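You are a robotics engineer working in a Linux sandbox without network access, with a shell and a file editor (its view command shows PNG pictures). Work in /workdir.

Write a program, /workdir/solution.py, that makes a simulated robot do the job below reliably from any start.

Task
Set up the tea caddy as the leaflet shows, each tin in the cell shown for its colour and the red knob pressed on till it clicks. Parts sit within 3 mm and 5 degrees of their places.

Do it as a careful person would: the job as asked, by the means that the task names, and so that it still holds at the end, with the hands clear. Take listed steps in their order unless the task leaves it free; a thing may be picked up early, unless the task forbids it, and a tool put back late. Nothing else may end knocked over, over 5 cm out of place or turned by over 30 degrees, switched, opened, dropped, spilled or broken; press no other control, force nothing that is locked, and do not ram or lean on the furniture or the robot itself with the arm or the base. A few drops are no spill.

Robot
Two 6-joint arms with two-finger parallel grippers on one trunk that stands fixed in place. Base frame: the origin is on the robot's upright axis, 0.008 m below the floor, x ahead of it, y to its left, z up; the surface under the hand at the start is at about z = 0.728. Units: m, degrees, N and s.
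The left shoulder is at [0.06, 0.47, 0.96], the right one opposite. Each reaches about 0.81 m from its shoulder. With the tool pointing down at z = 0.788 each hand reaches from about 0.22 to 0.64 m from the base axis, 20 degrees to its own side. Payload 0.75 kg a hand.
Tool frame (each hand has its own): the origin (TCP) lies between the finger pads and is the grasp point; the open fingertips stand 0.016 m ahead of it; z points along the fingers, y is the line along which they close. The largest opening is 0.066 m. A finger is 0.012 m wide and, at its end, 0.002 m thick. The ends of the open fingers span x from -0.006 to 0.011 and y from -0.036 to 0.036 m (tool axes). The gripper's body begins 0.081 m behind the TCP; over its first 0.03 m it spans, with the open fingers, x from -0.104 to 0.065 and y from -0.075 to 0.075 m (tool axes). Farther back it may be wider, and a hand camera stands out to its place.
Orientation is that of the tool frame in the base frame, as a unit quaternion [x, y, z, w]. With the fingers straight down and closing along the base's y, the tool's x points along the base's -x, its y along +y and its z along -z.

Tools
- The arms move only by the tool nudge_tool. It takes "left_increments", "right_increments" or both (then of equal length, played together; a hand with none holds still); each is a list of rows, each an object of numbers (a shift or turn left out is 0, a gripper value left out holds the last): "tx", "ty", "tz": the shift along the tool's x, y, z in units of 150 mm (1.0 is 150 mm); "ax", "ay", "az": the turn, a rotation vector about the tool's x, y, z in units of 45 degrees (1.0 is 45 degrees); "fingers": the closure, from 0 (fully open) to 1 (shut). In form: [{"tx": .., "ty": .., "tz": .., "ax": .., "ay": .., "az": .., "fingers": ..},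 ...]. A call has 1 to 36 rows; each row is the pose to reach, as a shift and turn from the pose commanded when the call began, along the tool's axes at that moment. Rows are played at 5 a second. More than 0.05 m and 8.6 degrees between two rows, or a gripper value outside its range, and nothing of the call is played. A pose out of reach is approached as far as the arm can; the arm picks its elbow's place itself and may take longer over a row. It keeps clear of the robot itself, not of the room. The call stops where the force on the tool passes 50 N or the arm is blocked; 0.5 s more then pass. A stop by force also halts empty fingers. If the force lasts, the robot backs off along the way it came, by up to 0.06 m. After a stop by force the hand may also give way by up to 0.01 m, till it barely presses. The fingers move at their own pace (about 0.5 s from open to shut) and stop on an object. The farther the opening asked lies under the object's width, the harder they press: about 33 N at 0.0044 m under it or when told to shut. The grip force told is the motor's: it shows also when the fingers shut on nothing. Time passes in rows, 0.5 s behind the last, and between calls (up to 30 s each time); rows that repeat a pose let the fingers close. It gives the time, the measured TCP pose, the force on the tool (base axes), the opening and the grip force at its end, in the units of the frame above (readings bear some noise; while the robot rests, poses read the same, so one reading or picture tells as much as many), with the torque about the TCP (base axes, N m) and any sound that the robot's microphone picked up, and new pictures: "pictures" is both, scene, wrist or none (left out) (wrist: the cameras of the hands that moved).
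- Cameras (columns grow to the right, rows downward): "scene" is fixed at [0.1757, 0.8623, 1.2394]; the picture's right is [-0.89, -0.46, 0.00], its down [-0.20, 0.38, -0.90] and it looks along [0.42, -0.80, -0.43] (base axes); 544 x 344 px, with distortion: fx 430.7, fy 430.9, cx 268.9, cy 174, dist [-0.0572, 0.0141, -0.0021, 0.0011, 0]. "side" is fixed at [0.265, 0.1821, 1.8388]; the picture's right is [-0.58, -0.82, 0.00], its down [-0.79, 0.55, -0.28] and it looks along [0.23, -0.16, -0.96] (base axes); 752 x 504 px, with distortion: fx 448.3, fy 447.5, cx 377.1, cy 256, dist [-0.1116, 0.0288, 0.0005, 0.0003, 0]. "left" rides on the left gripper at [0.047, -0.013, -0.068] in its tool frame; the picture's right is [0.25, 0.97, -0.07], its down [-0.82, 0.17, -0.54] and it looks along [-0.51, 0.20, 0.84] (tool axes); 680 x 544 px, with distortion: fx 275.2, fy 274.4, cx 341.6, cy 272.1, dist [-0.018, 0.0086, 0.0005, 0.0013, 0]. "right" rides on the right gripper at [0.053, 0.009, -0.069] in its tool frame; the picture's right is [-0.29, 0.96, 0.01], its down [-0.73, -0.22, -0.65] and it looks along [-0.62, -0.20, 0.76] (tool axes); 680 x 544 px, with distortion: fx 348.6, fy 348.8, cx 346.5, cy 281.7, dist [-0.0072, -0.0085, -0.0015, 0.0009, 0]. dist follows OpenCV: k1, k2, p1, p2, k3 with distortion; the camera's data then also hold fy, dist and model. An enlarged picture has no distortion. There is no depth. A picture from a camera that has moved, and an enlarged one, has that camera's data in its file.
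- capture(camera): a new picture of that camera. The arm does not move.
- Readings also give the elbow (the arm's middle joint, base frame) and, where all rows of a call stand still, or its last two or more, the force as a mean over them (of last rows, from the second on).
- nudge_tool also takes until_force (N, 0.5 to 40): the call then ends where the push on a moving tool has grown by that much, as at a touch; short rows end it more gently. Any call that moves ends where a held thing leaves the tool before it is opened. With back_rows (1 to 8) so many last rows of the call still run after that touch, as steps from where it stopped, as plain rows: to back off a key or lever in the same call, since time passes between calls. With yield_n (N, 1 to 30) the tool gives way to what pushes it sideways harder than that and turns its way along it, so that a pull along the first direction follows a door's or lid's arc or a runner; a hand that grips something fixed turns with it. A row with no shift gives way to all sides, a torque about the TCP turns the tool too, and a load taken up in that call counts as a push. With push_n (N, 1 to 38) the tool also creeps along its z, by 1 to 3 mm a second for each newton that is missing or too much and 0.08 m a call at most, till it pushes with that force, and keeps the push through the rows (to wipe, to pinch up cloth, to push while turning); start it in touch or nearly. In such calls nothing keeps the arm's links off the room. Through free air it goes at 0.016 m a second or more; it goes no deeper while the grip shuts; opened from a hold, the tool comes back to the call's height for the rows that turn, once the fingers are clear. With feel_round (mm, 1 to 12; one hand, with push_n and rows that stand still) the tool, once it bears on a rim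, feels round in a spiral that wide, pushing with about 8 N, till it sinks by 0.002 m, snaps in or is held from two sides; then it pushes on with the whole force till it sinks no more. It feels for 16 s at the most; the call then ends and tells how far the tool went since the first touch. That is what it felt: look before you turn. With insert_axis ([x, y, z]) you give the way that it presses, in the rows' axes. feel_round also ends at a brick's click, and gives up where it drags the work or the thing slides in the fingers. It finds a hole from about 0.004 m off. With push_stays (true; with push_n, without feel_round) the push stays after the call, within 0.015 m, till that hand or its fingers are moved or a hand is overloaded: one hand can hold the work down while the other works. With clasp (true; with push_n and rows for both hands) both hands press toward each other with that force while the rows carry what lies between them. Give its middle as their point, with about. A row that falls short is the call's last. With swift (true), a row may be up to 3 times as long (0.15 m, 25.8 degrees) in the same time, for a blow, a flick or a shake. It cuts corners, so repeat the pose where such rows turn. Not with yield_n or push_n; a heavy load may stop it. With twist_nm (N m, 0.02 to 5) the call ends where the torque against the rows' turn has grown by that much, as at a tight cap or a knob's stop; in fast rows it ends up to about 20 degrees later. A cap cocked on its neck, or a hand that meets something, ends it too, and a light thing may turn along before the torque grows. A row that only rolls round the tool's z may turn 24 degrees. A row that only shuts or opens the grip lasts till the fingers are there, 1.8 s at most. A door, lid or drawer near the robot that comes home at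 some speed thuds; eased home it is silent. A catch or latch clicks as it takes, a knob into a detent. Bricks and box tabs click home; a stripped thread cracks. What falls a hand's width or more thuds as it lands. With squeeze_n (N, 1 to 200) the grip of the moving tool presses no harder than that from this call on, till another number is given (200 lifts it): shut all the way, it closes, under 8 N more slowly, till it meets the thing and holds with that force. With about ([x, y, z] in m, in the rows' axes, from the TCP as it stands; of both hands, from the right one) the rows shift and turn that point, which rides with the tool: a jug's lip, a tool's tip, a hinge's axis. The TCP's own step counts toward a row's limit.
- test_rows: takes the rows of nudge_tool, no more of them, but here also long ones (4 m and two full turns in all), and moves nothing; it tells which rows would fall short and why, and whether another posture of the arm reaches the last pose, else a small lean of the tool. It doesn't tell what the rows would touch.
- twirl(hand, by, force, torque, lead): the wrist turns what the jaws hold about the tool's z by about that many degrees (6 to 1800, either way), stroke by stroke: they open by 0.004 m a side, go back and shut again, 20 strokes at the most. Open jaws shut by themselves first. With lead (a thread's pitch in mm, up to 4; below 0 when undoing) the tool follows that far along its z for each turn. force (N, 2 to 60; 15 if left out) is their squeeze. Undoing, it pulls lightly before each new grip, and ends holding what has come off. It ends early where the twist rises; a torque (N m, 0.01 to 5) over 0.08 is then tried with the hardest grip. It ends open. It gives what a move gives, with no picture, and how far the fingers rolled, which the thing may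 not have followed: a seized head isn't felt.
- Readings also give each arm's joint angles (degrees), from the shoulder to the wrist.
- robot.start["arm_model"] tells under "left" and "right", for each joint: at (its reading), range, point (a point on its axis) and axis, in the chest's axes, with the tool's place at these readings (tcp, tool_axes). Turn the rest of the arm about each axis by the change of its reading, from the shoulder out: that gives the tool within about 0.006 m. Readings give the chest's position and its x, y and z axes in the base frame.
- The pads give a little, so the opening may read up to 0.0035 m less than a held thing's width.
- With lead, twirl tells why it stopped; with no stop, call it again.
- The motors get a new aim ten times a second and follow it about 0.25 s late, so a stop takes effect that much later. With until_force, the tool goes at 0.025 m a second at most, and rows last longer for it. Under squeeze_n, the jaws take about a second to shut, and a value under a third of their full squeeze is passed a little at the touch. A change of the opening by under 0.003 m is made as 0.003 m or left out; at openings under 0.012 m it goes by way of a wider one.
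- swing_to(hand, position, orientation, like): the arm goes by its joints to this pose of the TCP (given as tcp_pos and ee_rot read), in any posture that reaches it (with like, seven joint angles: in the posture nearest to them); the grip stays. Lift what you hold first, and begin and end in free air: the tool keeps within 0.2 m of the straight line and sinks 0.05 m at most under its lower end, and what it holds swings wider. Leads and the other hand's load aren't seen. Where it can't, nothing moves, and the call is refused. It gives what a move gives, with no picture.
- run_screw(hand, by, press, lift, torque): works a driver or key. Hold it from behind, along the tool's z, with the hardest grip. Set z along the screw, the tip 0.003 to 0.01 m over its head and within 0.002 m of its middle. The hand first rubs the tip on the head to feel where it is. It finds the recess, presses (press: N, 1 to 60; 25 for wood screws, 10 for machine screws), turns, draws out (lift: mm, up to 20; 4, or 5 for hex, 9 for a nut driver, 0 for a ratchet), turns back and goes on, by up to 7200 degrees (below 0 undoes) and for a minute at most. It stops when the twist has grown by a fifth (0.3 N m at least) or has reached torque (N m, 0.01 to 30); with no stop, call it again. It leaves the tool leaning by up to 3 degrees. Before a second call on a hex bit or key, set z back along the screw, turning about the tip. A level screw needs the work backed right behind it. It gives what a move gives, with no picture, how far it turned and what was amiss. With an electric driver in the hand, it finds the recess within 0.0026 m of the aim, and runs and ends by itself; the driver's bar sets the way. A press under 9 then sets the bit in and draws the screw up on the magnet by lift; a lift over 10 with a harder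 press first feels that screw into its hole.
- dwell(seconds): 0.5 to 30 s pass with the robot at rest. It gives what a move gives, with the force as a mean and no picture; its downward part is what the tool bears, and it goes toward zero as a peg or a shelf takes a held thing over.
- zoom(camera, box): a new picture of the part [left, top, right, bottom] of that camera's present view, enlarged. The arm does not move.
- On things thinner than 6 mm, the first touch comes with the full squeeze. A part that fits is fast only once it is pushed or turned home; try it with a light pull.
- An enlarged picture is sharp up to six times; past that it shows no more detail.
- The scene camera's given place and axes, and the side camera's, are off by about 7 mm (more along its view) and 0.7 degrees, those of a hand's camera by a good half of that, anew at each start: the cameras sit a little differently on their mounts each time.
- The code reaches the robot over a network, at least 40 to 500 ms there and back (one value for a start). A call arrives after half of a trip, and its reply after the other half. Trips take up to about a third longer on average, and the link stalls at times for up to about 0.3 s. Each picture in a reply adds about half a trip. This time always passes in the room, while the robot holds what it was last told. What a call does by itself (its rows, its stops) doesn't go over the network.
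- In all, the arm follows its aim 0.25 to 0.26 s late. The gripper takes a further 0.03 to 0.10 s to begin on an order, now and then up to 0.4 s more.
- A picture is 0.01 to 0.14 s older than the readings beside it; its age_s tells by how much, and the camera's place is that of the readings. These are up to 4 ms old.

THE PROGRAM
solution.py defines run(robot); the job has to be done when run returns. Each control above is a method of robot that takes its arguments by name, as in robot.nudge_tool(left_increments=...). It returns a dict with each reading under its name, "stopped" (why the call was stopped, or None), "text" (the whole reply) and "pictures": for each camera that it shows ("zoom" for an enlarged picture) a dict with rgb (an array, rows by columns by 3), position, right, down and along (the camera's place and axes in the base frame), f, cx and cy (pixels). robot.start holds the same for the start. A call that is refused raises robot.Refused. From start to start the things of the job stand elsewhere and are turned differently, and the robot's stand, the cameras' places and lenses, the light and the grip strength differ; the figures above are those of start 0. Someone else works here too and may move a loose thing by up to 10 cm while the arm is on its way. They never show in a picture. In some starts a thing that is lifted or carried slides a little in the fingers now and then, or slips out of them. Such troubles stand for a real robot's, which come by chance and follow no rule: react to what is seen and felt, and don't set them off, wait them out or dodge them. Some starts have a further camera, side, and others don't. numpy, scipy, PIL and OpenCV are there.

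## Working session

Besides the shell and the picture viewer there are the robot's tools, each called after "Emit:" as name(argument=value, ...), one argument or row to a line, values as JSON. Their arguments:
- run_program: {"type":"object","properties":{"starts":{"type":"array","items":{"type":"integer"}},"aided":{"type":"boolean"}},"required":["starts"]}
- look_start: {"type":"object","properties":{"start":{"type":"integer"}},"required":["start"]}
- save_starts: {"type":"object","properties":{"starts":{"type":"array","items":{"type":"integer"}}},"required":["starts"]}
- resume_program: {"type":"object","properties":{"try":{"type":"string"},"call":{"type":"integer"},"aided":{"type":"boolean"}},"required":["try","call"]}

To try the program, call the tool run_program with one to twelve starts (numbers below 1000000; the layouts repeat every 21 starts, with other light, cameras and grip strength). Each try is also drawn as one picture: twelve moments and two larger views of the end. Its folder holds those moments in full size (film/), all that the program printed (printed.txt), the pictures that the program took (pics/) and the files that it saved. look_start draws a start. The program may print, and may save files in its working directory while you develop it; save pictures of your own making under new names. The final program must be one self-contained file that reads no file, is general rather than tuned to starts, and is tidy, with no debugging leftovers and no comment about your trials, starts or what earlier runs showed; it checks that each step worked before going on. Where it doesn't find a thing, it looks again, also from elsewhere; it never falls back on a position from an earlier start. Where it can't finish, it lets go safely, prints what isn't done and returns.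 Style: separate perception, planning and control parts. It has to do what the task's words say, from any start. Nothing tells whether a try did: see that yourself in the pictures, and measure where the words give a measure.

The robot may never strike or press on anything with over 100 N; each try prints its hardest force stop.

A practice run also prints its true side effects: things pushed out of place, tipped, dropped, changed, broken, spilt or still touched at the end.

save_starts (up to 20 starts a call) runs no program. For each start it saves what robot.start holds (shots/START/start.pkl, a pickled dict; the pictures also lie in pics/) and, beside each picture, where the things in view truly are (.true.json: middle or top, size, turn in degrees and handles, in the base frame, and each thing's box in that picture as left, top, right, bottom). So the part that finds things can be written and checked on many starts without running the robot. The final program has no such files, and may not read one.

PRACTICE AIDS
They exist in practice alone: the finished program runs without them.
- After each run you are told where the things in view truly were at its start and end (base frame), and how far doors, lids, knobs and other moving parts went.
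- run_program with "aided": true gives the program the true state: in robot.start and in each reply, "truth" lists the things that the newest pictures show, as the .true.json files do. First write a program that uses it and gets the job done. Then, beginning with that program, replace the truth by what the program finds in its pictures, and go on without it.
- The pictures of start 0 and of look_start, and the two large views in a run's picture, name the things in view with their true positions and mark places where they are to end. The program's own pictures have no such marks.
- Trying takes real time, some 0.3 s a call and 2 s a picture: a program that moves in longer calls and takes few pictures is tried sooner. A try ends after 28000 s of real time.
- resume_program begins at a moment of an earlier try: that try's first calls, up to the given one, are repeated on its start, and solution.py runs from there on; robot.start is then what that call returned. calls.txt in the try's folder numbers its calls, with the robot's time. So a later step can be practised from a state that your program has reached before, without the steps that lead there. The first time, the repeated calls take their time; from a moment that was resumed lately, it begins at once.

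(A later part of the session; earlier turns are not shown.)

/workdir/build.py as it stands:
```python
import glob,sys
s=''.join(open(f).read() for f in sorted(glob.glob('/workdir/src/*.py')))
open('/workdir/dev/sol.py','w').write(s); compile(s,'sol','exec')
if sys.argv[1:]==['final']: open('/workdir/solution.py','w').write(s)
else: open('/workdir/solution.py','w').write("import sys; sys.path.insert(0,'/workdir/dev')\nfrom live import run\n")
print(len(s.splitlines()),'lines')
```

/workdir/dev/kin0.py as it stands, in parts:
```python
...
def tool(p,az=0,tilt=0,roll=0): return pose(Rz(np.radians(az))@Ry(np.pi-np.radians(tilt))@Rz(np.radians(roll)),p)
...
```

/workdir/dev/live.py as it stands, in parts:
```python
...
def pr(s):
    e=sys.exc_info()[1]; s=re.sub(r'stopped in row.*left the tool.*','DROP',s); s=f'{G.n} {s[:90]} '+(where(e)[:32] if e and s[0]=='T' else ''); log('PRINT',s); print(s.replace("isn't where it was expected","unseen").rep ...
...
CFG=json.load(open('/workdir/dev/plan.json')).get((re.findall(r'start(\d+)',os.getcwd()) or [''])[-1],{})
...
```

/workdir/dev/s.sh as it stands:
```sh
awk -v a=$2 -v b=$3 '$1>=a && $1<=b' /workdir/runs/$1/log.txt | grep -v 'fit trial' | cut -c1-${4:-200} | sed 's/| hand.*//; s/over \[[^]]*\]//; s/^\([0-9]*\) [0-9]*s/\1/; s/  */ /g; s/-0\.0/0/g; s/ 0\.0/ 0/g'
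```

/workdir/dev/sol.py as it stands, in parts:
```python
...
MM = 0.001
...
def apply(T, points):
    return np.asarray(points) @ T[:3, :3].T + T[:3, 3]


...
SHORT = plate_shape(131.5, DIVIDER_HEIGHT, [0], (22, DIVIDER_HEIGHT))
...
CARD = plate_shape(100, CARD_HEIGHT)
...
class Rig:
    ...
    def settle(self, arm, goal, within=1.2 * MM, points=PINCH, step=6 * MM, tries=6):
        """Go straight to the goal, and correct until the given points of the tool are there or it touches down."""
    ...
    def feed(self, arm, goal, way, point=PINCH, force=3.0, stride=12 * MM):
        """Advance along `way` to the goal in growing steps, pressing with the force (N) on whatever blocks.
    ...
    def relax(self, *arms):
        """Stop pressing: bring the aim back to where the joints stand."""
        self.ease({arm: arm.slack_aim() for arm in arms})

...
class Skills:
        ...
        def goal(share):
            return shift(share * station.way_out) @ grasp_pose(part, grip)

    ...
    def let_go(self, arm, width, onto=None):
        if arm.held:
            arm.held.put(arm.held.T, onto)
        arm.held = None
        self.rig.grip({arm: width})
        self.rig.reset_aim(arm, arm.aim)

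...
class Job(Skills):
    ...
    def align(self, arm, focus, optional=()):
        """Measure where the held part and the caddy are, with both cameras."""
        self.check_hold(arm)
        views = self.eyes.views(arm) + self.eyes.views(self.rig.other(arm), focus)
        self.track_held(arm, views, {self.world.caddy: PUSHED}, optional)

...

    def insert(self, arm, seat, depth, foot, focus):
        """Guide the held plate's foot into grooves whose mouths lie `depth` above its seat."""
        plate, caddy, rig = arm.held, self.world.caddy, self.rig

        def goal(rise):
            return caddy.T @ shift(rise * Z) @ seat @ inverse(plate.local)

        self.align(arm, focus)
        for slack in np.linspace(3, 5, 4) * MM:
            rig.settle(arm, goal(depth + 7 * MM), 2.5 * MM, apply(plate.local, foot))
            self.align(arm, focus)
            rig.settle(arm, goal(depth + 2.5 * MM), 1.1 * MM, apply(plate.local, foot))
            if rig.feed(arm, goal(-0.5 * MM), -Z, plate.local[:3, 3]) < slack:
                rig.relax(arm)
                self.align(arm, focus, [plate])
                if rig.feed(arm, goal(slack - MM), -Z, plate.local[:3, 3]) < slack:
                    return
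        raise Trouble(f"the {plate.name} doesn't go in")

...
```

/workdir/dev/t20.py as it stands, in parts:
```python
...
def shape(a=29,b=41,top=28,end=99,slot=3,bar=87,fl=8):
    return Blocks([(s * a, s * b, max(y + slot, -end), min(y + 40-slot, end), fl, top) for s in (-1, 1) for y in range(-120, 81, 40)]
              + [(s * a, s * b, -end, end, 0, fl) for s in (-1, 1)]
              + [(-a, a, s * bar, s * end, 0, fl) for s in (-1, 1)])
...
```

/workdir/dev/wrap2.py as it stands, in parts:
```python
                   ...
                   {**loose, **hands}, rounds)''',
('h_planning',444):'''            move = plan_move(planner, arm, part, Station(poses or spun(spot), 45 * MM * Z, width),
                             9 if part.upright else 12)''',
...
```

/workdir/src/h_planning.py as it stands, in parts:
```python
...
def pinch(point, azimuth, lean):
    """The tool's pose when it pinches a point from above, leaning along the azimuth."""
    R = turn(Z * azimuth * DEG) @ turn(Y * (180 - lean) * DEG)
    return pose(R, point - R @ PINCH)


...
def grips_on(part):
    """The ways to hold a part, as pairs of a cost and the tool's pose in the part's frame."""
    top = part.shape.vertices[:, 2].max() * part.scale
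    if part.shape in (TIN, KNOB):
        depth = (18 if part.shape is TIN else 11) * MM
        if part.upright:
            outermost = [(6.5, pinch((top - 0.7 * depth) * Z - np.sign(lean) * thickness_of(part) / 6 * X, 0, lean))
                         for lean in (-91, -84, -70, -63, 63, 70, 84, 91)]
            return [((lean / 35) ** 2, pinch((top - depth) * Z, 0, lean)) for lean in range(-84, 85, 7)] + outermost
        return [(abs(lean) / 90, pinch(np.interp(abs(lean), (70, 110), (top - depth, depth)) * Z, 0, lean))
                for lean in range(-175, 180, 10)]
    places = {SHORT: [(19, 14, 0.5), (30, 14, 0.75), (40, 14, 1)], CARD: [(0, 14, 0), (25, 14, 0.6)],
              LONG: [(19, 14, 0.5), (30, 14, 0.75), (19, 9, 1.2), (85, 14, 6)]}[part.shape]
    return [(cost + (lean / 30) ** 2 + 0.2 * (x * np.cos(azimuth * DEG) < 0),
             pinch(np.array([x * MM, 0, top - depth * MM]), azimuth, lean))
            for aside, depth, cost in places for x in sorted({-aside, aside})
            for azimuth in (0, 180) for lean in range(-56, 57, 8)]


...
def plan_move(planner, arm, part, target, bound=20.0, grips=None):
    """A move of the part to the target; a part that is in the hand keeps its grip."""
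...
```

```bash
cd /workdir && PYTHONPATH=. python3 - <<'E'
from dev.ed import *
sub('h_planning','''    places = {SHORT: [(19, 14, 0.5), (30, 14, 0.75), (40, 14, 1)], CARD: [(0, 14, 0), (25, 14, 0.6)],
''','''    places = {SHORT: [(19, 14, 0.5), (30, 14, 0.75), (40, 14, 1), (44, 11, 1.3)], CARD: [(0, 14, 0), (25, 14, 0.6)],
''')
sub('h_planning','''            for azimuth in (0, 180) for lean in range(-56, 57, 8)]
''','''            for azimuth in (0, 180) for lean in (*range(-56, 57, 8), -4, 4)]
''')
sub('k_job','''    def insert(self, arm, seat, depth, foot, focus):
''','''    def hold_above(self, arm, goal, foot, focus):
        """Hold a plate just above its grooves. If it had stuck in them and brings the caddy along, leave both down."""
        before, caddy = arm.tool.T, self.world.caddy
        self.rig.settle(arm, goal, 2.5 * MM, foot)
        try:
            self.align(arm, focus)
        except Unseen as trouble:
            wedged = trouble.body is caddy and goal[2, 3] - before[2, 3] > 17 * MM
            if wedged and self.rig.feed(arm, before, -Z, force=2.0) < 4 * MM:
                self.rig.relax(arm)
                self.let_go(arm, arm.width + 8 * MM, caddy)
            raise

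    def insert(self, arm, seat, depth, foot, focus):
''')
sub('k_job','''            rig.settle(arm, goal(depth + 7 * MM), 2.5 * MM, apply(plate.local, foot))
            self.align(arm, focus)
            rig.settle(arm, goal(depth + 2.5 * MM), 1.1 * MM, apply(plate.local, foot))
''','''            self.hold_above(arm, goal(depth + 7 * MM), apply(plate.local, foot), focus)
            rig.settle(arm, goal(depth + 2.5 * MM), 1.1 * MM, apply(plate.local, foot))
''')
E
cat >> dev/live.py <<'E'

if CFG.get('scrape'):
    _pp=Job.plan_plate
    def pp(job,plate,target):
        if not CFG.pop('scrape',0): return _pp(job,plate,target)
        top=plate.shape.vertices[:,2].max()*plate.scale; target.ignore=[job.world.caddy]
        m=plan_move(job.planner,job.left,plate,target,20,[(0,pinch(np.array([x*MM,0,top-.014]),az,0)) for x in(-19,19) for az in (0,180)]); pr('SCRAPE'); return m
    Job.plan_plate=pp
E
python3 build.py; echo '{"349": {"steps": [1,2,19],"scrape":1}, "13": {"steps": [1,2,19],"scrape":1}, "5": {"steps": [1,2,19],"scrape":1}, "18": {"steps": [1,2,19],"scrape":1}, "3": {"steps": [1,2,3,4,5,19]}, "8": {"steps": [1,2,3,4,5,19]}, "352": {"steps": [1,2,3,4,5,19]}, "328": {"steps": [1,2,3,4,5,19]}}' > dev/plan.json
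```

```text
3166 lines
```

Emit:
run_program(
  starts=[349,13,5,18,3,8,352,328],
  aided=true,
)

```text
start 349: the program ran to its end; ended at 343 s after 172 calls; force stops 0; side effects: none; picture: runs/058_start349/film.png
truly, at the start (base frame, m): tea caddy middle [0.585, -0.05, 0.79], turned -116.0 degrees; short divider middle [0.475, 0.318, 0.741], turned -104.0 degrees; short divider middle [0.514, 0.308, 0.741], turned -104.0 degrees; short divider middle [0.553, 0.299, 0.741], turned -104.0 degrees; long divider middle [0.592, 0.289, 0.741], turned -104.0 degrees; tea menu card middle [0.631, 0.279, 0.776], turned -104.0 degrees; assam tea tin middle [0.52, -0.409, 0.753], turned -142.0 degrees; green tea tin middle [0.703, -0.281, 0.753], turned -81.0 degrees; chamomile tea tin middle [0.344, -0.242, 0.753], turned -92.0 degrees; mint tea tin middle [0.636, -0.251, 0.753], turned -83.0 degrees; rooibos tea tin middle [0.537, -0.326, 0.753], turned -81.0 degrees; berry tea tin middle [0.396, -0.426, 0.753], turned -92.0 degrees; jasmine tea tin middle [0.596, -0.451, 0.753], turned -107.0 degrees; chai tea tin middle [0.698, -0.354, 0.753], turned -107.0 degrees; caddy handle middle [0.452, 0.005, 0.735], turned 165.0 degrees; handle knob middle [0.543, -0.263, 0.721], turned -74.0 degrees
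truly, at the end (base frame, m): tea caddy middle [0.297, 0.022, 0.79], turned -90.0 degrees; short divider middle [0.291, -0.043, 0.741], turned 0.0 degrees; short divider middle [0.292, 0.023, 0.741], turned 0.0 degrees; short divider middle [0.552, 0.299, 0.741], turned -104.0 degrees; long divider middle [0.591, 0.289, 0.741], turned -104.0 degrees; tea menu card middle [0.63, 0.28, 0.776], turned -104.0 degrees; assam tea tin middle [0.52, -0.409, 0.753], turned -142.0 degrees; green tea tin middle [0.703, -0.281, 0.753], turned -81.0 degrees; chamomile tea tin middle [0.344, -0.242, 0.753], turned -92.0 degrees; mint tea tin middle [0.636, -0.251, 0.753], turned -83.0 degrees; rooibos tea tin middle [0.537, -0.326, 0.753], turned -81.0 degrees; berry tea tin middle [0.396, -0.426, 0.753], turned -92.0 degrees; jasmine tea tin middle [0.596, -0.451, 0.753], turned -107.0 degrees; chai tea tin middle [0.698, -0.354, 0.753], turned -107.0 degrees; caddy handle middle [0.452, 0.005, 0.735], turned 165.0 degrees; handle knob middle [0.543, -0.263, 0.721], turned -74.0 degrees
78 SCRAPE | DONE 168 JUDGE n=3 worst short divider 0.8

start 13: the program ran to its end; ended at 409 s after 259 calls; force stops 0; side effects: none; picture: runs/058_start13/film.png
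truly, at the start (base frame, m): tea caddy middle [0.585, -0.05, 0.79], turned -116.0 degrees; short divider middle [0.475, 0.318, 0.741], turned -104.0 degrees; short divider middle [0.514, 0.308, 0.741], turned -104.0 degrees; short divider middle [0.553, 0.299, 0.741], turned -104.0 degrees; long divider middle [0.592, 0.289, 0.741], turned -104.0 degrees; tea menu card middle [0.631, 0.279, 0.776], turned -104.0 degrees; assam tea tin middle [0.52, -0.409, 0.753], turned -142.0 degrees; green tea tin middle [0.703, -0.281, 0.753], turned -81.0 degrees; chamomile tea tin middle [0.344, -0.242, 0.753], turned -92.0 degrees; mint tea tin middle [0.636, -0.251, 0.753], turned -83.0 degrees; rooibos tea tin middle [0.537, -0.326, 0.753], turned -81.0 degrees; berry tea tin middle [0.396, -0.426, 0.753], turned -92.0 degrees; jasmine tea tin middle [0.596, -0.451, 0.753], turned -107.0 degrees; chai tea tin middle [0.698, -0.354, 0.753], turned -107.0 degrees; caddy handle middle [0.452, 0.005, 0.735], turned 165.0 degrees; handle knob middle [0.543, -0.263, 0.721], turned -74.0 degrees
truly, at the end (base frame, m): tea caddy middle [0.297, 0.02, 0.79], turned -89.0 degrees; short divider middle [0.292, -0.046, 0.741], turned 1.0 degrees; short divider middle [0.291, 0.02, 0.741], turned 1.0 degrees; short divider middle [0.552, 0.299, 0.741], turned -104.0 degrees; long divider middle [0.592, 0.289, 0.741], turned -104.0 degrees; tea menu card middle [0.631, 0.279, 0.776], turned -104.0 degrees; assam tea tin middle [0.52, -0.409, 0.753], turned -142.0 degrees; green tea tin middle [0.703, -0.281, 0.753], turned -81.0 degrees; chamomile tea tin middle [0.344, -0.242, 0.753], turned -92.0 degrees; mint tea tin middle [0.636, -0.251, 0.753], turned -83.0 degrees; rooibos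 tea tin middle [0.537, -0.326, 0.753], turned -81.0 degrees; berry tea tin middle [0.396, -0.426, 0.753], turned -92.0 degrees; jasmine tea tin middle [0.596, -0.451, 0.753], turned -107.0 degrees; chai tea tin middle [0.698, -0.354, 0.753], turned -107.0 degrees; caddy handle middle [0.452, 0.005, 0.735], turned 165.0 degrees; handle knob middle [0.543, -0.263, 0.721], turned -74.0 degrees
78 SCRAPE | 155  short divider doesn't go in. insert<slot_in| DONE 255 JUDGE n=3 worst short divider 0.6

start 5: the program ran to its end; ended at 437 s after 253 calls; force stops 0; side effects: none; picture: runs/058_start5/film.png
truly, at the start (base frame, m): tea caddy middle [0.595, 0.037, 0.805], turned -85.0 degrees; short divider middle [0.477, 0.41, 0.756], turned -97.0 degrees; short divider middle [0.516, 0.405, 0.756], turned -97.0 degrees; short divider middle [0.556, 0.395, 0.756], turned -96.0 degrees; long divider middle [0.596, 0.392, 0.756], turned -98.0 degrees; tea menu card middle [0.636, 0.39, 0.792], turned -97.0 degrees; assam tea tin middle [0.576, -0.336, 0.768], turned -106.0 degrees; green tea tin middle [0.69, -0.16, 0.768], turned -83.0 degrees; chamomile tea tin middle [0.703, -0.347, 0.768], turned -98.0 degrees; mint tea tin middle [0.605, -0.151, 0.768], turned -124.0 degrees; rooibos tea tin middle [0.52, -0.19, 0.768], turned -90.0 degrees; berry tea tin middle [0.47, -0.251, 0.768], turned -32.0 degrees; jasmine tea tin middle [0.385, -0.266, 0.768], turned -161.0 degrees; chai tea tin middle [0.542, -0.263, 0.768], turned -109.0 degrees; caddy handle middle [0.432, 0.097, 0.75], turned -2.0 degrees; handle knob middle [0.397, -0.116, 0.736], turned -109.0 degrees
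truly, at the end (base frame, m): tea caddy middle [0.289, 0.016, 0.805], turned -89.0 degrees; short divider middle [0.284, -0.05, 0.756], turned 1.0 degrees; short divider middle [0.283, 0.015, 0.756], turned 1.0 degrees; short divider middle [0.554, 0.396, 0.756], turned -96.0 degrees; long divider middle [0.594, 0.392, 0.756], turned -97.0 degrees; tea menu card middle [0.635, 0.391, 0.792], turned -97.0 degrees; assam tea tin middle [0.576, -0.336, 0.768], turned -106.0 degrees; green tea tin middle [0.69, -0.16, 0.768], turned -83.0 degrees; chamomile tea tin middle [0.703, -0.347, 0.768], turned -98.0 degrees; mint tea tin middle [0.605, -0.151, 0.768], turned -124.0 degrees; rooibos tea tin middle [0.52, -0.19, 0.768], turned -90.0 degrees; berry tea tin middle [0.47, -0.251, 0.768], turned -32.0 degrees; jasmine tea tin middle [0.385, -0.266, 0.768], turned -161.0 degrees; chai tea tin middle [0.542, -0.263, 0.768], turned -109.0 degrees; caddy handle middle [0.432, 0.097, 0.75], turned -2.0 degrees; handle knob middle [0.439, -0.378, 0.736], turned -139.0 degrees
107 SCRAPE | DONE 249 JUDGE n=3 worst caddy 0.6

start 18: the program ran to its end; ended at 480 s after 297 calls; force stops 0; side effects: none; picture: runs/058_start18/film.png
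truly, at the start (base frame, m): tea caddy middle [0.575, 0.031, 0.793], turned -91.0 degrees; short divider middle [0.505, 0.352, 0.744], turned -85.0 degrees; short divider middle [0.544, 0.356, 0.744], turned -85.0 degrees; short divider middle [0.584, 0.359, 0.744], turned -85.0 degrees; long divider middle [0.624, 0.357, 0.744], turned -86.0 degrees; tea menu card middle [0.664, 0.365, 0.78], turned -85.0 degrees; assam tea tin middle [0.682, -0.363, 0.757], turned -132.0 degrees; green tea tin middle [0.437, -0.389, 0.757], turned -142.0 degrees; chamomile tea tin middle [0.709, -0.188, 0.757], turned -34.0 degrees; mint tea tin middle [0.634, -0.217, 0.757], turned -97.0 degrees; rooibos tea tin middle [0.51, -0.365, 0.757], turned -86.0 degrees; berry tea tin middle [0.496, -0.253, 0.757], turned -66.0 degrees; jasmine tea tin middle [0.335, -0.244, 0.757], turned -120.0 degrees; chai tea tin middle [0.611, -0.333, 0.757], turned -72.0 degrees; caddy handle middle [0.424, 0.015, 0.738], turned -173.0 degrees; handle knob middle [0.306, -0.024, 0.725], turned -73.0 degrees
truly, at the end (base frame, m): tea caddy middle [0.284, 0.017, 0.793], turned -89.0 degrees; short divider middle [0.279, -0.048, 0.744], turned -179.0 degrees; short divider middle [0.278, 0.016, 0.744], turned 1.0 degrees; short divider middle [0.584, 0.359, 0.744], turned -86.0 degrees; long divider middle [0.624, 0.357, 0.744], turned -86.0 degrees; tea menu card middle [0.663, 0.365, 0.78], turned -86.0 degrees; assam tea tin middle [0.682, -0.363, 0.757], turned -132.0 degrees; green tea tin middle [0.437, -0.389, 0.757], turned -142.0 degrees; chamomile tea tin middle [0.709, -0.188, 0.757], turned -34.0 degrees; mint tea tin middle [0.634, -0.217, 0.757], turned -97.0 degrees; rooibos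 tea tin middle [0.51, -0.365, 0.757], turned -86.0 degrees; berry tea tin middle [0.496, -0.253, 0.757], turned -66.0 degrees; jasmine tea tin middle [0.335, -0.244, 0.757], turned -120.0 degrees; chai tea tin middle [0.611, -0.333, 0.757], turned -72.0 degrees; caddy handle middle [0.424, 0.015, 0.738], turned -173.0 degrees; handle knob middle [0.495, -0.5, 0.725], turned -134.0 degrees
42  caddy isn't seen clearly. calibrate_arms<survey| 148 SCRAPE | 160  caddy unseen. track<track<track_held<align<ins| DONE 293 JUDGE n=3 worst short divider 0.5

start 3: the program ran to its end; ended at 497 s after 328 calls; force stops 0; side effects: none; picture: runs/058_start3/film.png
truly, at the start (base frame, m): tea caddy middle [0.598, 0.059, 0.79], turned -105.0 degrees; short divider middle [0.495, 0.379, 0.745], turned -82.0 degrees; short divider middle [0.533, 0.378, 0.745], turned -82.0 degrees; short divider middle [0.568, 0.4, 0.745], turned -82.0 degrees; long divider middle [0.607, 0.388, 0.745], turned -82.0 degrees; tea menu card middle [0.644, 0.393, 0.778], turned -82.0 degrees; assam tea tin middle [0.612, -0.118, 0.757], turned -117.0 degrees; green tea tin middle [0.391, -0.284, 0.757], turned -118.0 degrees; chamomile tea tin middle [0.484, -0.338, 0.757], turned -111.0 degrees; mint tea tin middle [0.523, -0.252, 0.757], turned -150.0 degrees; rooibos tea tin middle [0.471, -0.094, 0.757], turned -99.0 degrees; berry tea tin middle [0.613, -0.269, 0.757], turned -126.0 degrees; jasmine tea tin middle [0.637, -0.378, 0.757], turned -136.0 degrees; chai tea tin middle [0.344, -0.161, 0.757], turned -119.0 degrees; caddy handle middle [0.463, 0.111, 0.739], turned -7.0 degrees; handle knob middle [0.434, -0.161, 0.727], turned -106.0 degrees
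truly, at the end (base frame, m): tea caddy middle [0.301, 0.022, 0.79], turned -90.0 degrees; short divider middle [0.295, -0.039, 0.745], turned 180.0 degrees; short divider middle [0.295, 0.022, 0.745], turned 0.0 degrees; short divider middle [0.296, 0.083, 0.745], turned 180.0 degrees; long divider middle [0.296, 0.022, 0.745], turned 90.0 degrees; tea menu card middle [0.367, 0.023, 0.799], turned -90.0 degrees; assam tea tin middle [0.612, -0.118, 0.757], turned -117.0 degrees; green tea tin middle [0.391, -0.284, 0.757], turned -118.0 degrees; chamomile tea tin middle [0.484, -0.338, 0.757], turned -111.0 degrees; mint tea tin middle [0.523, -0.252, 0.757], turned -150.0 degrees; rooibos tea tin middle [0.471, -0.094, 0.757], turned -99.0 degrees; berry tea tin middle [0.613, -0.269, 0.757], turned -126.0 degrees; jasmine tea tin middle [0.637, -0.378, 0.757], turned -136.0 degrees; chai tea tin middle [0.442, -0.458, 0.757], turned -164.0 degrees; caddy handle middle [0.463, 0.111, 0.739], turned -7.0 degrees; handle knob middle [0.434, -0.161, 0.727], turned -106.0 degrees
DONE 324 JUDGE n=6 worst card 2.1

start 8: the program ran to its end; ended at 416 s after 302 calls; force stops 0; side effects: none; picture: runs/058_start8/film.png
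truly, at the start (base frame, m): tea caddy middle [0.622, 0.097, 0.792], turned -103.0 degrees; short divider middle [0.49, 0.427, 0.742], turned -106.0 degrees; short divider middle [0.53, 0.42, 0.742], turned -106.0 degrees; short divider middle [0.57, 0.409, 0.742], turned -106.0 degrees; long divider middle [0.609, 0.397, 0.742], turned -106.0 degrees; tea menu card middle [0.648, 0.386, 0.779], turned -106.0 degrees; assam tea tin middle [0.635, -0.176, 0.755], turned -114.0 degrees; green tea tin middle [0.561, -0.371, 0.755], turned -126.0 degrees; chamomile tea tin middle [0.431, -0.365, 0.755], turned -81.0 degrees; mint tea tin middle [0.433, -0.249, 0.755], turned -101.0 degrees; rooibos tea tin middle [0.725, -0.152, 0.755], turned -72.0 degrees; berry tea tin middle [0.737, -0.247, 0.755], turned -76.0 degrees; jasmine tea tin middle [0.549, -0.249, 0.755], turned -123.0 degrees; chai tea tin middle [0.624, -0.247, 0.755], turned -89.0 degrees; caddy handle middle [0.468, 0.136, 0.736], turned 177.0 degrees; handle knob middle [0.57, -0.154, 0.722], turned -85.0 degrees
truly, at the end (base frame, m): tea caddy middle [0.305, 0.022, 0.792], turned -91.0 degrees; short divider middle [0.298, -0.045, 0.742], turned 179.0 degrees; short divider middle [0.299, 0.022, 0.742], turned 179.0 degrees; short divider middle [0.3, 0.088, 0.742], turned -1.0 degrees; long divider middle [0.299, 0.021, 0.742], turned -91.0 degrees; tea menu card middle [0.376, 0.021, 0.801], turned -91.0 degrees; assam tea tin middle [0.635, -0.176, 0.755], turned -114.0 degrees; green tea tin middle [0.561, -0.371, 0.755], turned -126.0 degrees; chamomile tea tin middle [0.431, -0.365, 0.755], turned -81.0 degrees; mint tea tin middle [0.433, -0.249, 0.755], turned -101.0 degrees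; rooibos tea tin middle [0.725, -0.152, 0.755], turned -72.0 degrees; berry tea tin middle [0.737, -0.247, 0.755], turned -76.0 degrees; jasmine tea tin middle [0.549, -0.249, 0.755], turned -123.0 degrees; chai tea tin middle [0.624, -0.247, 0.755], turned -89.0 degrees; caddy handle middle [0.468, 0.136, 0.736], turned 177.0 degrees; handle knob middle [0.57, -0.154, 0.722], turned -85.0 degrees
DONE 298 JUDGE n=6 worst card 0.8

start 352: the program ran to its end; ended at 437 s after 300 calls; force stops 0; side effects: none; picture: runs/058_start352/film.png
truly, at the start (base frame, m): tea caddy middle [0.584, -0.062, 0.791], turned -90.0 degrees; short divider middle [0.463, 0.266, 0.745], turned -64.0 degrees; short divider middle [0.497, 0.283, 0.745], turned -64.0 degrees; short divider middle [0.531, 0.299, 0.745], turned -64.0 degrees; long divider middle [0.565, 0.316, 0.745], turned -64.0 degrees; tea menu card middle [0.599, 0.332, 0.779], turned -64.0 degrees; assam tea tin middle [0.646, -0.398, 0.757], turned -117.0 degrees; green tea tin middle [0.582, -0.486, 0.757], turned -105.0 degrees; chamomile tea tin middle [0.587, -0.285, 0.757], turned -49.0 degrees; mint tea tin middle [0.49, -0.381, 0.757], turned -105.0 degrees; rooibos tea tin middle [0.709, -0.152, 0.757], turned -83.0 degrees; berry tea tin middle [0.412, -0.367, 0.757], turned -34.0 degrees; jasmine tea tin middle [0.33, -0.331, 0.757], turned -134.0 degrees; chai tea tin middle [0.387, -0.436, 0.757], turned -53.0 degrees; caddy handle middle [0.439, -0.052, 0.739], turned 1.0 degrees; handle knob middle [0.445, -0.286, 0.727], turned -79.0 degrees
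truly, at the end (base frame, m): tea caddy middle [0.295, 0.023, 0.791], turned -90.0 degrees; short divider middle [0.29, -0.038, 0.745], turned 0.0 degrees; short divider middle [0.289, 0.023, 0.745], turned 0.0 degrees; short divider middle [0.289, 0.085, 0.745], turned -180.0 degrees; long divider middle [0.289, 0.024, 0.745], turned -90.0 degrees; tea menu card middle [0.361, 0.024, 0.799], turned -90.0 degrees; assam tea tin middle [0.646, -0.398, 0.757], turned -117.0 degrees; green tea tin middle [0.582, -0.486, 0.757], turned -105.0 degrees; chamomile tea tin middle [0.587, -0.285, 0.757], turned -49.0 degrees; mint tea tin middle [0.49, -0.381, 0.757], turned -105.0 degrees; rooibos tea tin middle [0.709, -0.152, 0.757], turned -83.0 degrees; berry tea tin middle [0.412, -0.367, 0.757], turned -34.0 degrees; jasmine tea tin middle [0.33, -0.331, 0.757], turned -134.0 degrees; chai tea tin middle [0.387, -0.436, 0.757], turned -53.0 degrees; caddy handle middle [0.439, -0.052, 0.739], turned 1.0 degrees; handle knob middle [0.445, -0.286, 0.727], turned -79.0 degrees
DONE 296 JUDGE n=6 worst short divider 0.8

start 328: the program ran to its end; ended at 551 s after 342 calls; force stops 0; side effects: none; picture: runs/058_start328/film.png
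truly, at the start (base frame, m): tea caddy middle [0.585, -0.05, 0.79], turned -116.0 degrees; short divider middle [0.475, 0.318, 0.741], turned -104.0 degrees; short divider middle [0.514, 0.308, 0.741], turned -104.0 degrees; short divider middle [0.553, 0.299, 0.741], turned -104.0 degrees; long divider middle [0.592, 0.289, 0.741], turned -104.0 degrees; tea menu card middle [0.631, 0.279, 0.776], turned -104.0 degrees; assam tea tin middle [0.52, -0.409, 0.753], turned -142.0 degrees; green tea tin middle [0.703, -0.281, 0.753], turned -81.0 degrees; chamomile tea tin middle [0.344, -0.242, 0.753], turned -92.0 degrees; mint tea tin middle [0.636, -0.251, 0.753], turned -83.0 degrees; rooibos tea tin middle [0.537, -0.326, 0.753], turned -81.0 degrees; berry tea tin middle [0.396, -0.426, 0.753], turned -92.0 degrees; jasmine tea tin middle [0.596, -0.451, 0.753], turned -107.0 degrees; chai tea tin middle [0.698, -0.354, 0.753], turned -107.0 degrees; caddy handle middle [0.452, 0.005, 0.735], turned 165.0 degrees; handle knob middle [0.543, -0.263, 0.721], turned -74.0 degrees
truly, at the end (base frame, m): tea caddy middle [0.298, 0.021, 0.79], turned -90.0 degrees; short divider middle [0.292, -0.045, 0.741], turned 180.0 degrees; short divider middle [0.292, 0.02, 0.741], turned 0.0 degrees; short divider middle [0.292, 0.086, 0.741], turned 0.0 degrees; long divider middle [0.292, 0.021, 0.741], turned -90.0 degrees; tea menu card middle [0.369, 0.019, 0.799], turned -90.0 degrees; assam tea tin middle [0.52, -0.409, 0.753], turned -142.0 degrees; green tea tin middle [0.703, -0.281, 0.753], turned -81.0 degrees; chamomile tea tin middle [0.344, -0.242, 0.753], turned -92.0 degrees; mint tea tin middle [0.636, -0.251, 0.753], turned -83.0 degrees; rooibos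 tea tin middle [0.537, -0.326, 0.753], turned -81.0 degrees; berry tea tin middle [0.396, -0.426, 0.753], turned -92.0 degrees; jasmine tea tin middle [0.596, -0.451, 0.753], turned -107.0 degrees; chai tea tin middle [0.698, -0.354, 0.753], turned -107.0 degrees; caddy handle middle [0.452, 0.005, 0.735], turned 165.0 degrees; handle knob middle [0.543, -0.263, 0.721], turned -74.0 degrees
187 DROP play<follow<move_by<withdraw<fet| 279 something is in the left hand's way. settle<reach_for<pick<fetch<slot| DONE 338 JUDGE n=6 worst card 1.3
```

```bash
cd /workdir && cp bak/solution_054.py solution.py; echo {} > dev/plan.json; cp -r src bak/19; bash dev/s.sh 058_start18 150 175 200; echo; bash dev/s.sh 058_start328 268 290 200; ls runs/058_start18 | grep -v "^fit" | tr '\n' ' '; sed -n 40,102p src/g_calibration.py
```

```text
150 rackgone 395 362 0.85 [0.2 -0.1 -0.6 -0.1 0 0.2]
150 settle 0 [0.1 0.3 0.4] [0.2 -0.1 0.2]
151 . settle l 8 [510.7 369.4 766.6] w 12.5 F [1.4 0.5 1.3]
151 settle 1 [0.2 0.3 0.2] [0.1 0 0.2]
152 settle 0 [-0.2 0.1 0.6] [0.1 0 0.2]
152 TAKE left short divider
153 . grip l 2 [510.5 369.3 766.5] w 4.0 F [-1.2 -0.2 3.4]
154 . move_by l 6 [509.7 369.3 802.9] w 4.0 F [-0.6 -0.3 -2.3]
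155 . travel r 13 [339.4 -333.6 1059.1] w 33.7 F [0.2 0.6 -2.4]
156 . travel l 24 [267.6 -45.9 834.4] w 4.0 F [1.1 -0.8 1.6]
156 WATCH right
157 . travel r 10 [390.1 -187.5 910.0] w 65.7 F [-4.2 -1.6 -0.2]
160 PRINT 160 Trouble: the caddy isn't where it was expected. track<track<track_held<align<ins
160 RECOVER short divider
160 REVIEW caddy
161 . travel l 19 [342.7 331.1 1050.9] w 4.0 F [3.1 -1.2 0.7]
161 WATCH right
162 . travel r 7 [319.9 -77.6 1009.2] w 65.7 F [0.5 -0.4 -1.2]
163 WATCH right
164 . travel r 8 [207.3 -37.4 1013.5] w 65.7 F [1.4 5.2 0.4]
165 WATCH right
166 . travel r 27 [402.6 -39.0 997.5] w 65.7 F [-4.6 -3.2 -0.8]
167 gone ['caddy'] of 2
167 found caddy [270.7 -72.0 714.5] [-0.1 0.1 -89.3]
167 LAY_ROD_ASIDE caddy
168 . travel l 2 [342.0 331.2 1050.2] w 4.0 F [0.9 0 2.0]
168 SLIDE
170 . travel r 46 [338.5 -166.9 814.1] w 29.7 F [-1.2 -1.7 0.4]
172 . settle r 2 [339.2 -165.1 813.3] w 29.7 F [-1.6 -2.3 0.3]
172 settle 1 [-1.8 -1.0 -1.5] [-0.2 0.3 0.2]
173 . settle r 9 [340.4 -163.9 770.5] w 29.7 F [0.3 0.1 1.7]
173 settle 1 [-0.6 0.3 0.6] [-0.2 0.1 0.1]
175 . settle r 2 [340.6 -164.1 770.2] w 29.7 F [0.4 1.0 1.0]
175 settle 1 [0 0.3 0.4] [-0.1 0 0.2]
175 TAKE right caddy

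268 . move_by l 7 [287.1 -1.8 805.7] w 13.0 F [-1.1 0.4 -2.6]
271 SEATED long divider [-0.6 0.1 -0.5 0.1 0 0.1]
272 CHECKPOINT 5
272 SLOT_IN card
273 . move_by l 17 [285.8 -2.0 931.9] w 13.0 F [-0.7 0.1 -2.5]
274 . travel l 17 [616.5 266.7 874.2] w 13.0 F [-8.8 1.6 0.8]
275 rackgone 162 140 0.76 [0.7 0 0.2 0 0 0]
276 . settle l 3 [617.9 261.7 872.0] w 13.0 F [-8.4 2.9 0.1]
276 settle 1 [0.5 0.8 -2.0] [-0.1 0.1 0]
277 . settle l 8 [617.1 261.5 830.8] w 13.0 F [1.0 -0.5 1.3]
278 . settle l 2 [621.5 259.5 843.4] w 13.0 F [-1.2 1.3 -0.6]
279 PRINT 279 Trouble: something is in the left hand's way. settle<reach_for<pick<fetch<slot
279 RECOVER card
280 . move_by l 6 [620.2 260.0 873.8] w 13.0 F [-3.8 1.0 -1.8]
280 REVIEW card
281 . travel r 19 [338.8 -331.5 1054.6] w 65.9 F [2.7 0.6 1.6]
281 WATCH left
282 . travel l 8 [595.1 376.4 999.0] w 65.5 F [6.9 -0.8 0.6]
283 WATCH left
284 . travel l 8 [506.9 301.8 994.5] w 65.5 F [3.2 -2.2 -0.5]
285 WATCH left
286 . travel l 9 [523.3 199.5 983.6] w 65.5 F [-4.1 4.6 -0.6]
287 rackgone 628 466 0.59 [-0.4 -0.5 -2.3 0.1 0 0]
287 gone [] of 2
287 found card [622.2 281.0 716.6] [0.2 -0.5 -103.2]
287 SLOT_IN card
288 . travel l 19 [617.4 262.9 872.2] w 12.8 F [-7.7 1.9 0.3]
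289 rackgone 204 159 0.64 [2.6 0 0.1 0 0 0]
290 . settle l 3 [618.1 255.0 870.6] w 12.8 F [-6.9 2.8 -0.9]
calls.txt ck_161.9_85.pkl ck_409.7_235.pkl ck_470.9_290.pkl dump_0160.pkl film film.png gone_0167.jpg gone_0167.pkl loc_0084.jpg loc_0084.pkl loc_0167.jpg loc_0167.pkl log.txt pics printed.txt shots.pkl solution.py world.pkl 
    ARM_SPREADS = np.array([0.7, 0.5, 0.6, 2.5, 2.5, 3.5, 0, 0.6, 1.2, 4, 4, 0, 0.25, 0.25, 0.25]) * DEG

    def __init__(self, chains, caddy):
        self.chains, self.mounts = chains, [chain.mount for chain in chains]
        self.caddy, self.guess = caddy, caddy.T.copy()
        self.sightings, self.state = {}, np.zeros(35)

    def add(self, shot, aside=None):
        """Locate a shot's camera by the caddy's edges. aside: how far (px) the caddy appears from a rough guess."""
        camera, limb, caddy = shot.view.camera, shot.limb, self.caddy
        spread = np.diag(spreads(6, 1.5))
        if aside is not None:
            middle = caddy.at(0, 0, RIM / 2)
            pixel = np.clip(shot.view.project(middle), 0, shot.view.size)
            camera.put(pose(turn(np.cross(*shot.view.rays([pixel + aside, pixel]))) @ camera.T[:3, :3], camera.p),
                       limb.tool)
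            spread = spread_about(camera, pose(camera.T[:3, :3], middle), spreads((7, 7, 20), 3))
        fit = Fit([(shot.view, caddy)], [caddy], {camera: spread}, rounds=(1, 0.8, 0.6, 0.3, 0.12, 0.03))
        seen = inverse(caddy.T) @ camera.T
        seen[:3, 3] /= caddy.scale
        shot.refresh()
        count, share = fit.support()
        if count > 50 and share > 0.5:
            covariance = spread @ fit.covariance @ spread.T + np.diag(spreads(0.3, 0.06) ** 2)
            whiten = np.linalg.cholesky(np.linalg.inv(covariance)).T
            self.sightings[shot] = (limb.chain, limb.q, limb.chain.levers(limb.q), seen, whiten)

    def _adopt(self, x):
        for chain, mount, values in zip(self.chains, self.mounts, x[:30].reshape(2, 15) * self.ARM_SPREADS):
            chain.offsets, chain.sag = values[:6], values[6:12]
            chain.mount = shift(PINCH) @ pose(turn(values[12:])) @ shift(-PINCH) @ mount
        self.caddy.scale = 1 + 0.06 * x[30]
        self.caddy.put(self.guess @ twist(np.r_[0.05 * x[31:34], 0, 0, 0.2 * x[34]]))

    def _misfits(self, x):
        self._adopt(x)
        gaps = [whiten @ difference(self.caddy.T @ pose(seen[:3, :3], self.caddy.scale * seen[:3, 3]),
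                                    chain.forward(q + chain.offsets + chain.sag * levers) @ chain.mount)
                for chain, q, levers, seen, whiten in self.sightings.values()]
        return np.concatenate([x] + [gap / (1 + gap @ gap / 30) ** 0.25 for gap in gaps])

    def solve(self):
        self.state = least_squares(self._misfits, self.state, ftol=1e-3, max_nfev=20).x
        self._adopt(self.state)


def calibrate_arms(chains, shots, world):
    """Find the caddy, and by it the errors of both arms."""
    for shot in shots:
        shot.refresh()
    asides = find_caddy(Search([shot.view for shot in shots], world), world.caddy)
    calibration = Calibration(chains, world.caddy)
    for rough in (True, False, False):
        for shot, aside in zip(shots, asides):
            calibration.add(shot, aside if rough else None)
        calibration.solve()
        for shot in shots:
            shot.refresh()
    if any(sum(shot.limb.chain is chain for shot in calibration.sightings) < 3 for chain in chains):
        raise Trouble("the caddy isn't seen clearly")
    world.caddy.lost = False
    world.measure()
```

```bash
cd /workdir && awk '$1>=274 && $1<=297' runs/058_start328/log.txt | cut -c1-230; grep -n "def find_caddy" -A48 src/f_finding.py; cat dev/t77.py | head -40
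```

```text
274 448s    . travel l 17 [616.5 266.7 874.2] over [0.9 -3.9 -4.8] w 13.0 F [-8.8 1.6 0.8]
275 448s   fit trial | card 56 0.71 [0.1 0.7 0.2 -0.5 0.0 -0.2] | hand  [0.1 -0.3 0.0 0.0 0.0 -0.1]
275 448s   rackgone 162 140 0.76 [0.7 -0.0 0.2 0.0 -0.0 0.0]
276 450s    . settle l 3 [617.9 261.7 872.0] over [-0.3 -4.3 -4.3] w 13.0 F [-8.4 2.9 0.1]
276 450s   settle 1 [0.5 0.8 -2.0] [-0.1 0.1 0.0]
277 452s    . settle l 8 [617.1 261.5 830.8] over [-3.7 -3.4 -8.8] w 13.0 F [1.0 -0.5 1.3]
278 454s    . settle l 2 [621.5 259.5 843.4] over [-0.2 -3.3 5.5] w 13.0 F [-1.2 1.3 -0.6]
279 455s PRINT 279 Trouble: something is in the left hand's way. settle<reach_for<pick<fetch<slot
279 455s RECOVER card
280 457s    . move_by l 6 [620.2 260.0 873.8] over [1.4 -0.8 8.4] w 13.0 F [-3.8 1.0 -1.8]
280 457s REVIEW card
281 461s    . travel r 19 [338.8 -331.5 1054.6] over [-1.7 -3.1 -0.1] w 65.9 F [2.7 0.6 1.6]
281 461s WATCH left
282 464s    . travel l 8 [595.1 376.4 999.0] over [-1.8 2.6 6.2] w 65.5 F [6.9 -0.8 0.6]
283 464s WATCH left
284 467s    . travel l 8 [506.9 301.8 994.5] over [-1.5 0.8 1.6] w 65.5 F [3.2 -2.2 -0.5]
285 467s WATCH left
286 470s    . travel l 9 [523.3 199.5 983.6] over [0.9 -1.4 -1.3] w 65.5 F [-4.1 4.6 -0.6]
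287 470s   rackgone 628 466 0.59 [-0.4 -0.5 -2.3 0.1 -0.0 -0.0]
287 470s   gone [] of 2
287 470s   found card [622.2 281.0 716.6] [0.2 -0.5 -103.2]
287 470s SLOT_IN card
288 478s    . travel l 19 [617.4 262.9 872.2] over [0.6 -0.4 -4.3] w 12.8 F [-7.7 1.9 0.3]
289 478s   fit trial | card 62 0.68 [1.2 0.3 0.7 -0.8 0.0 -0.4] | hand  [0.3 -0.1 0.2 -0.0 0.0 -0.0]
289 478s   fit trial | card 59 0.81 [4.3 0.5 -1.8 -1.1 -0.2 -0.6] | hand  [0.0 -0.0 -0.1 -0.0 0.0 -0.0]
289 478s   rackgone 204 159 0.64 [2.6 0.0 0.1 0.0 -0.0 0.0]
290 480s    . settle l 3 [618.1 255.0 870.6] over [-1.2 -1.7 -4.3] w 12.8 F [-6.9 2.8 -0.9]
291 481s    . settle l 2 [616.9 255.1 865.6] over [0.8 1.7 8.9] w 12.8 F [8.8 -2.4 -0.6]
292 482s    . settle l 2 [615.2 255.8 865.5] over [2.8 1.3 11.9] w 12.8 F [-1.2 0.3 -1.3]
293 484s    . settle l 2 [618.8 255.0 873.9] over [1.8 1.8 8.9] w 12.8 F [8.2 -2.2 -0.4]
294 485s    . settle l 2 [618.9 255.2 873.0] over [0.2 1.8 -4.1] w 12.8 F [2.5 -0.9 1.4]
294 485s   settle 5 [1.1 -0.2 2.7] [-0.6 -0.2 0.2]
295 487s    . settle l 9 [617.5 256.6 831.4] over [-2.9 -1.3 -10.3] w 12.8 F [-0.2 0.3 1.7]
295 487s   settle 1 [-0.4 1.3 1.1] [0.2 -0.1 0.0]
296 487s   fit trial | card 55 0.61 [0.3 0.2 0.2 -0.6 -0.0 0.2] | hand  [0.6 -0.7 0.4 0.0 0.1 0.1]
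296 487s   fit trial | card 56 0.45 [2.2 0.6 0.8 -0.6 -0.1 0.3] | hand  [0.3 -0.2 0.1 0.0 0.1 0.0]
297 489s    . settle l 2 [620.4 256.9 830.5] over [-1.2 -3.6 -4.4] w 12.8 F [-8.0 2.3 0.7]
316:def find_caddy(search, caddy):
317-    """A rough pose of the caddy, and how far each picture shows it from there, since the arms aren't calibrated yet."""
318-    def overlaps(T):
319-        caddy.put(T)
320-        return list(zip(*search.overlaps([caddy], gains, 12)))
321-
322-    stances = stances_of(caddy)[0][0]
323-    voted = next(search.peaks(search.scores(caddy, stances), stances))
324-    gains = search.gains(caddy.colour, voted[:3, 3])
325-    best = max([voted @ pose(turn(Z * yaw * DEG)) for yaw in range(-40, 41, 4)], key=lambda T: sum(overlaps(T)[0]))
326-    return overlaps(best)[1]
327-
328-
329-def find_rack(search, rack, plates):
330-    """Find the rack by its plates, and which slots hold the long divider and the card while all are there."""
331-    (stances, spread), before, slots = stances_of(rack)[0], rack.T, search.world.slots
332-    orders = [[plate.local for plate in plates]]
333-    if len(plates) == len(slots):
334-        orders = [[slots[k] for k in order]
335-                  for order in itertools.permutations(range(5)) if order[0] < order[1] < order[2]]
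336-    kinds = {plate.shape: plate for plate in plates}
337-    maps = {shape: search.scores(plate, [T @ slots[2] for T in stances]) for shape, plate in kinds.items()}
338-
339-    def scores(order):
340-        return np.array([sum(np.roll(maps[plate.shape][k],
341-                                     -np.round((T @ slot)[:2, 3] / search.STEP).astype(int), (0, 1))
342-                             for plate, slot in zip(plates, order)) for k, T in enumerate(stances)])
343-
344-    def merit(order):
345-        for plate, slot in zip(plates, order):
346-            plate.local = slot
347-        voted = next(search.peaks(scores(order), stances))
348-        return search.merit(rack, search.polish(rack, voted, search.coverage(rack, plates, voted[:3, 3])), spread)
349-
350-    if merit(max(sorted(orders, key=lambda order: scores(order).max())[-2:], key=merit)):
351-        group = [rack, *plates]
352-        Fit(list(itertools.product(search.views, group)), search.world.known + group,
353-            {rack: 0.5 * spread, **dict.fromkeys(plates, spreads((10, 0.3, 0.3), 0.2))}, (1, 0.6, 0.3, 0.1))
354-        search.accept(rack)
355-    else:
356-        rack.put(before)
357-
358-
359-def find_bare_rack(search, rack, plates, least):
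360-    """Plates may have slid in their slots or left them: find the rack by itself, so that each can be sought alone."""
361-    places = [plate.local for plate in plates]
362-    for plate in plates:
363-        plate.put(plate.T)
364-    search.locate(rack, least)
# regression: calibration + leaflet + finder on all saved surveys
from t73 import *
_m=Search.merit; M=[]
def mm(s,b,T,sp):
    r=_m(s,b,T,sp); M.append((b.name,r,b.middle)); return r
Search.merit=mm
def one(f):
    M.clear(); t0=time.time()
    try: st,shots,w,tw=load(f)
    except Trouble as e: print(f,e,flush=True); return []
    V=[s.view for s in shots]; o=read_leaflet(V,w); find_lost(Search(V,w),w,FAIRLY); out=[]
    err=lambda n,p:min(norm(p-t.middle) for t in tw.things if t.name==n)/MM
    bad=[(b.name,'LOST' if b.lost else round(err(b.name,b.middle))) for b in w.things[1:] if b.lost or err(b.name,b.middle)>8 or b.shape is not ROD and not b.upright]
    if bad or ''.join(c[0] for c in o or '')!='opwbrgyt' or abs(w.scale-tw.scale)>.012: print(st,bad,o and o[0],'%.3f'%(w.scale-tw.scale),flush=True)
    return [(st,n,r,err(n,p)) for n,r,p in M]
if __name__=='__main__':
    R=sum(Pool(2).map(one,F[-int(sys.argv[1]):],1),[]); pickle.dump(R,open('merits.pkl','wb')); print('END')
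```

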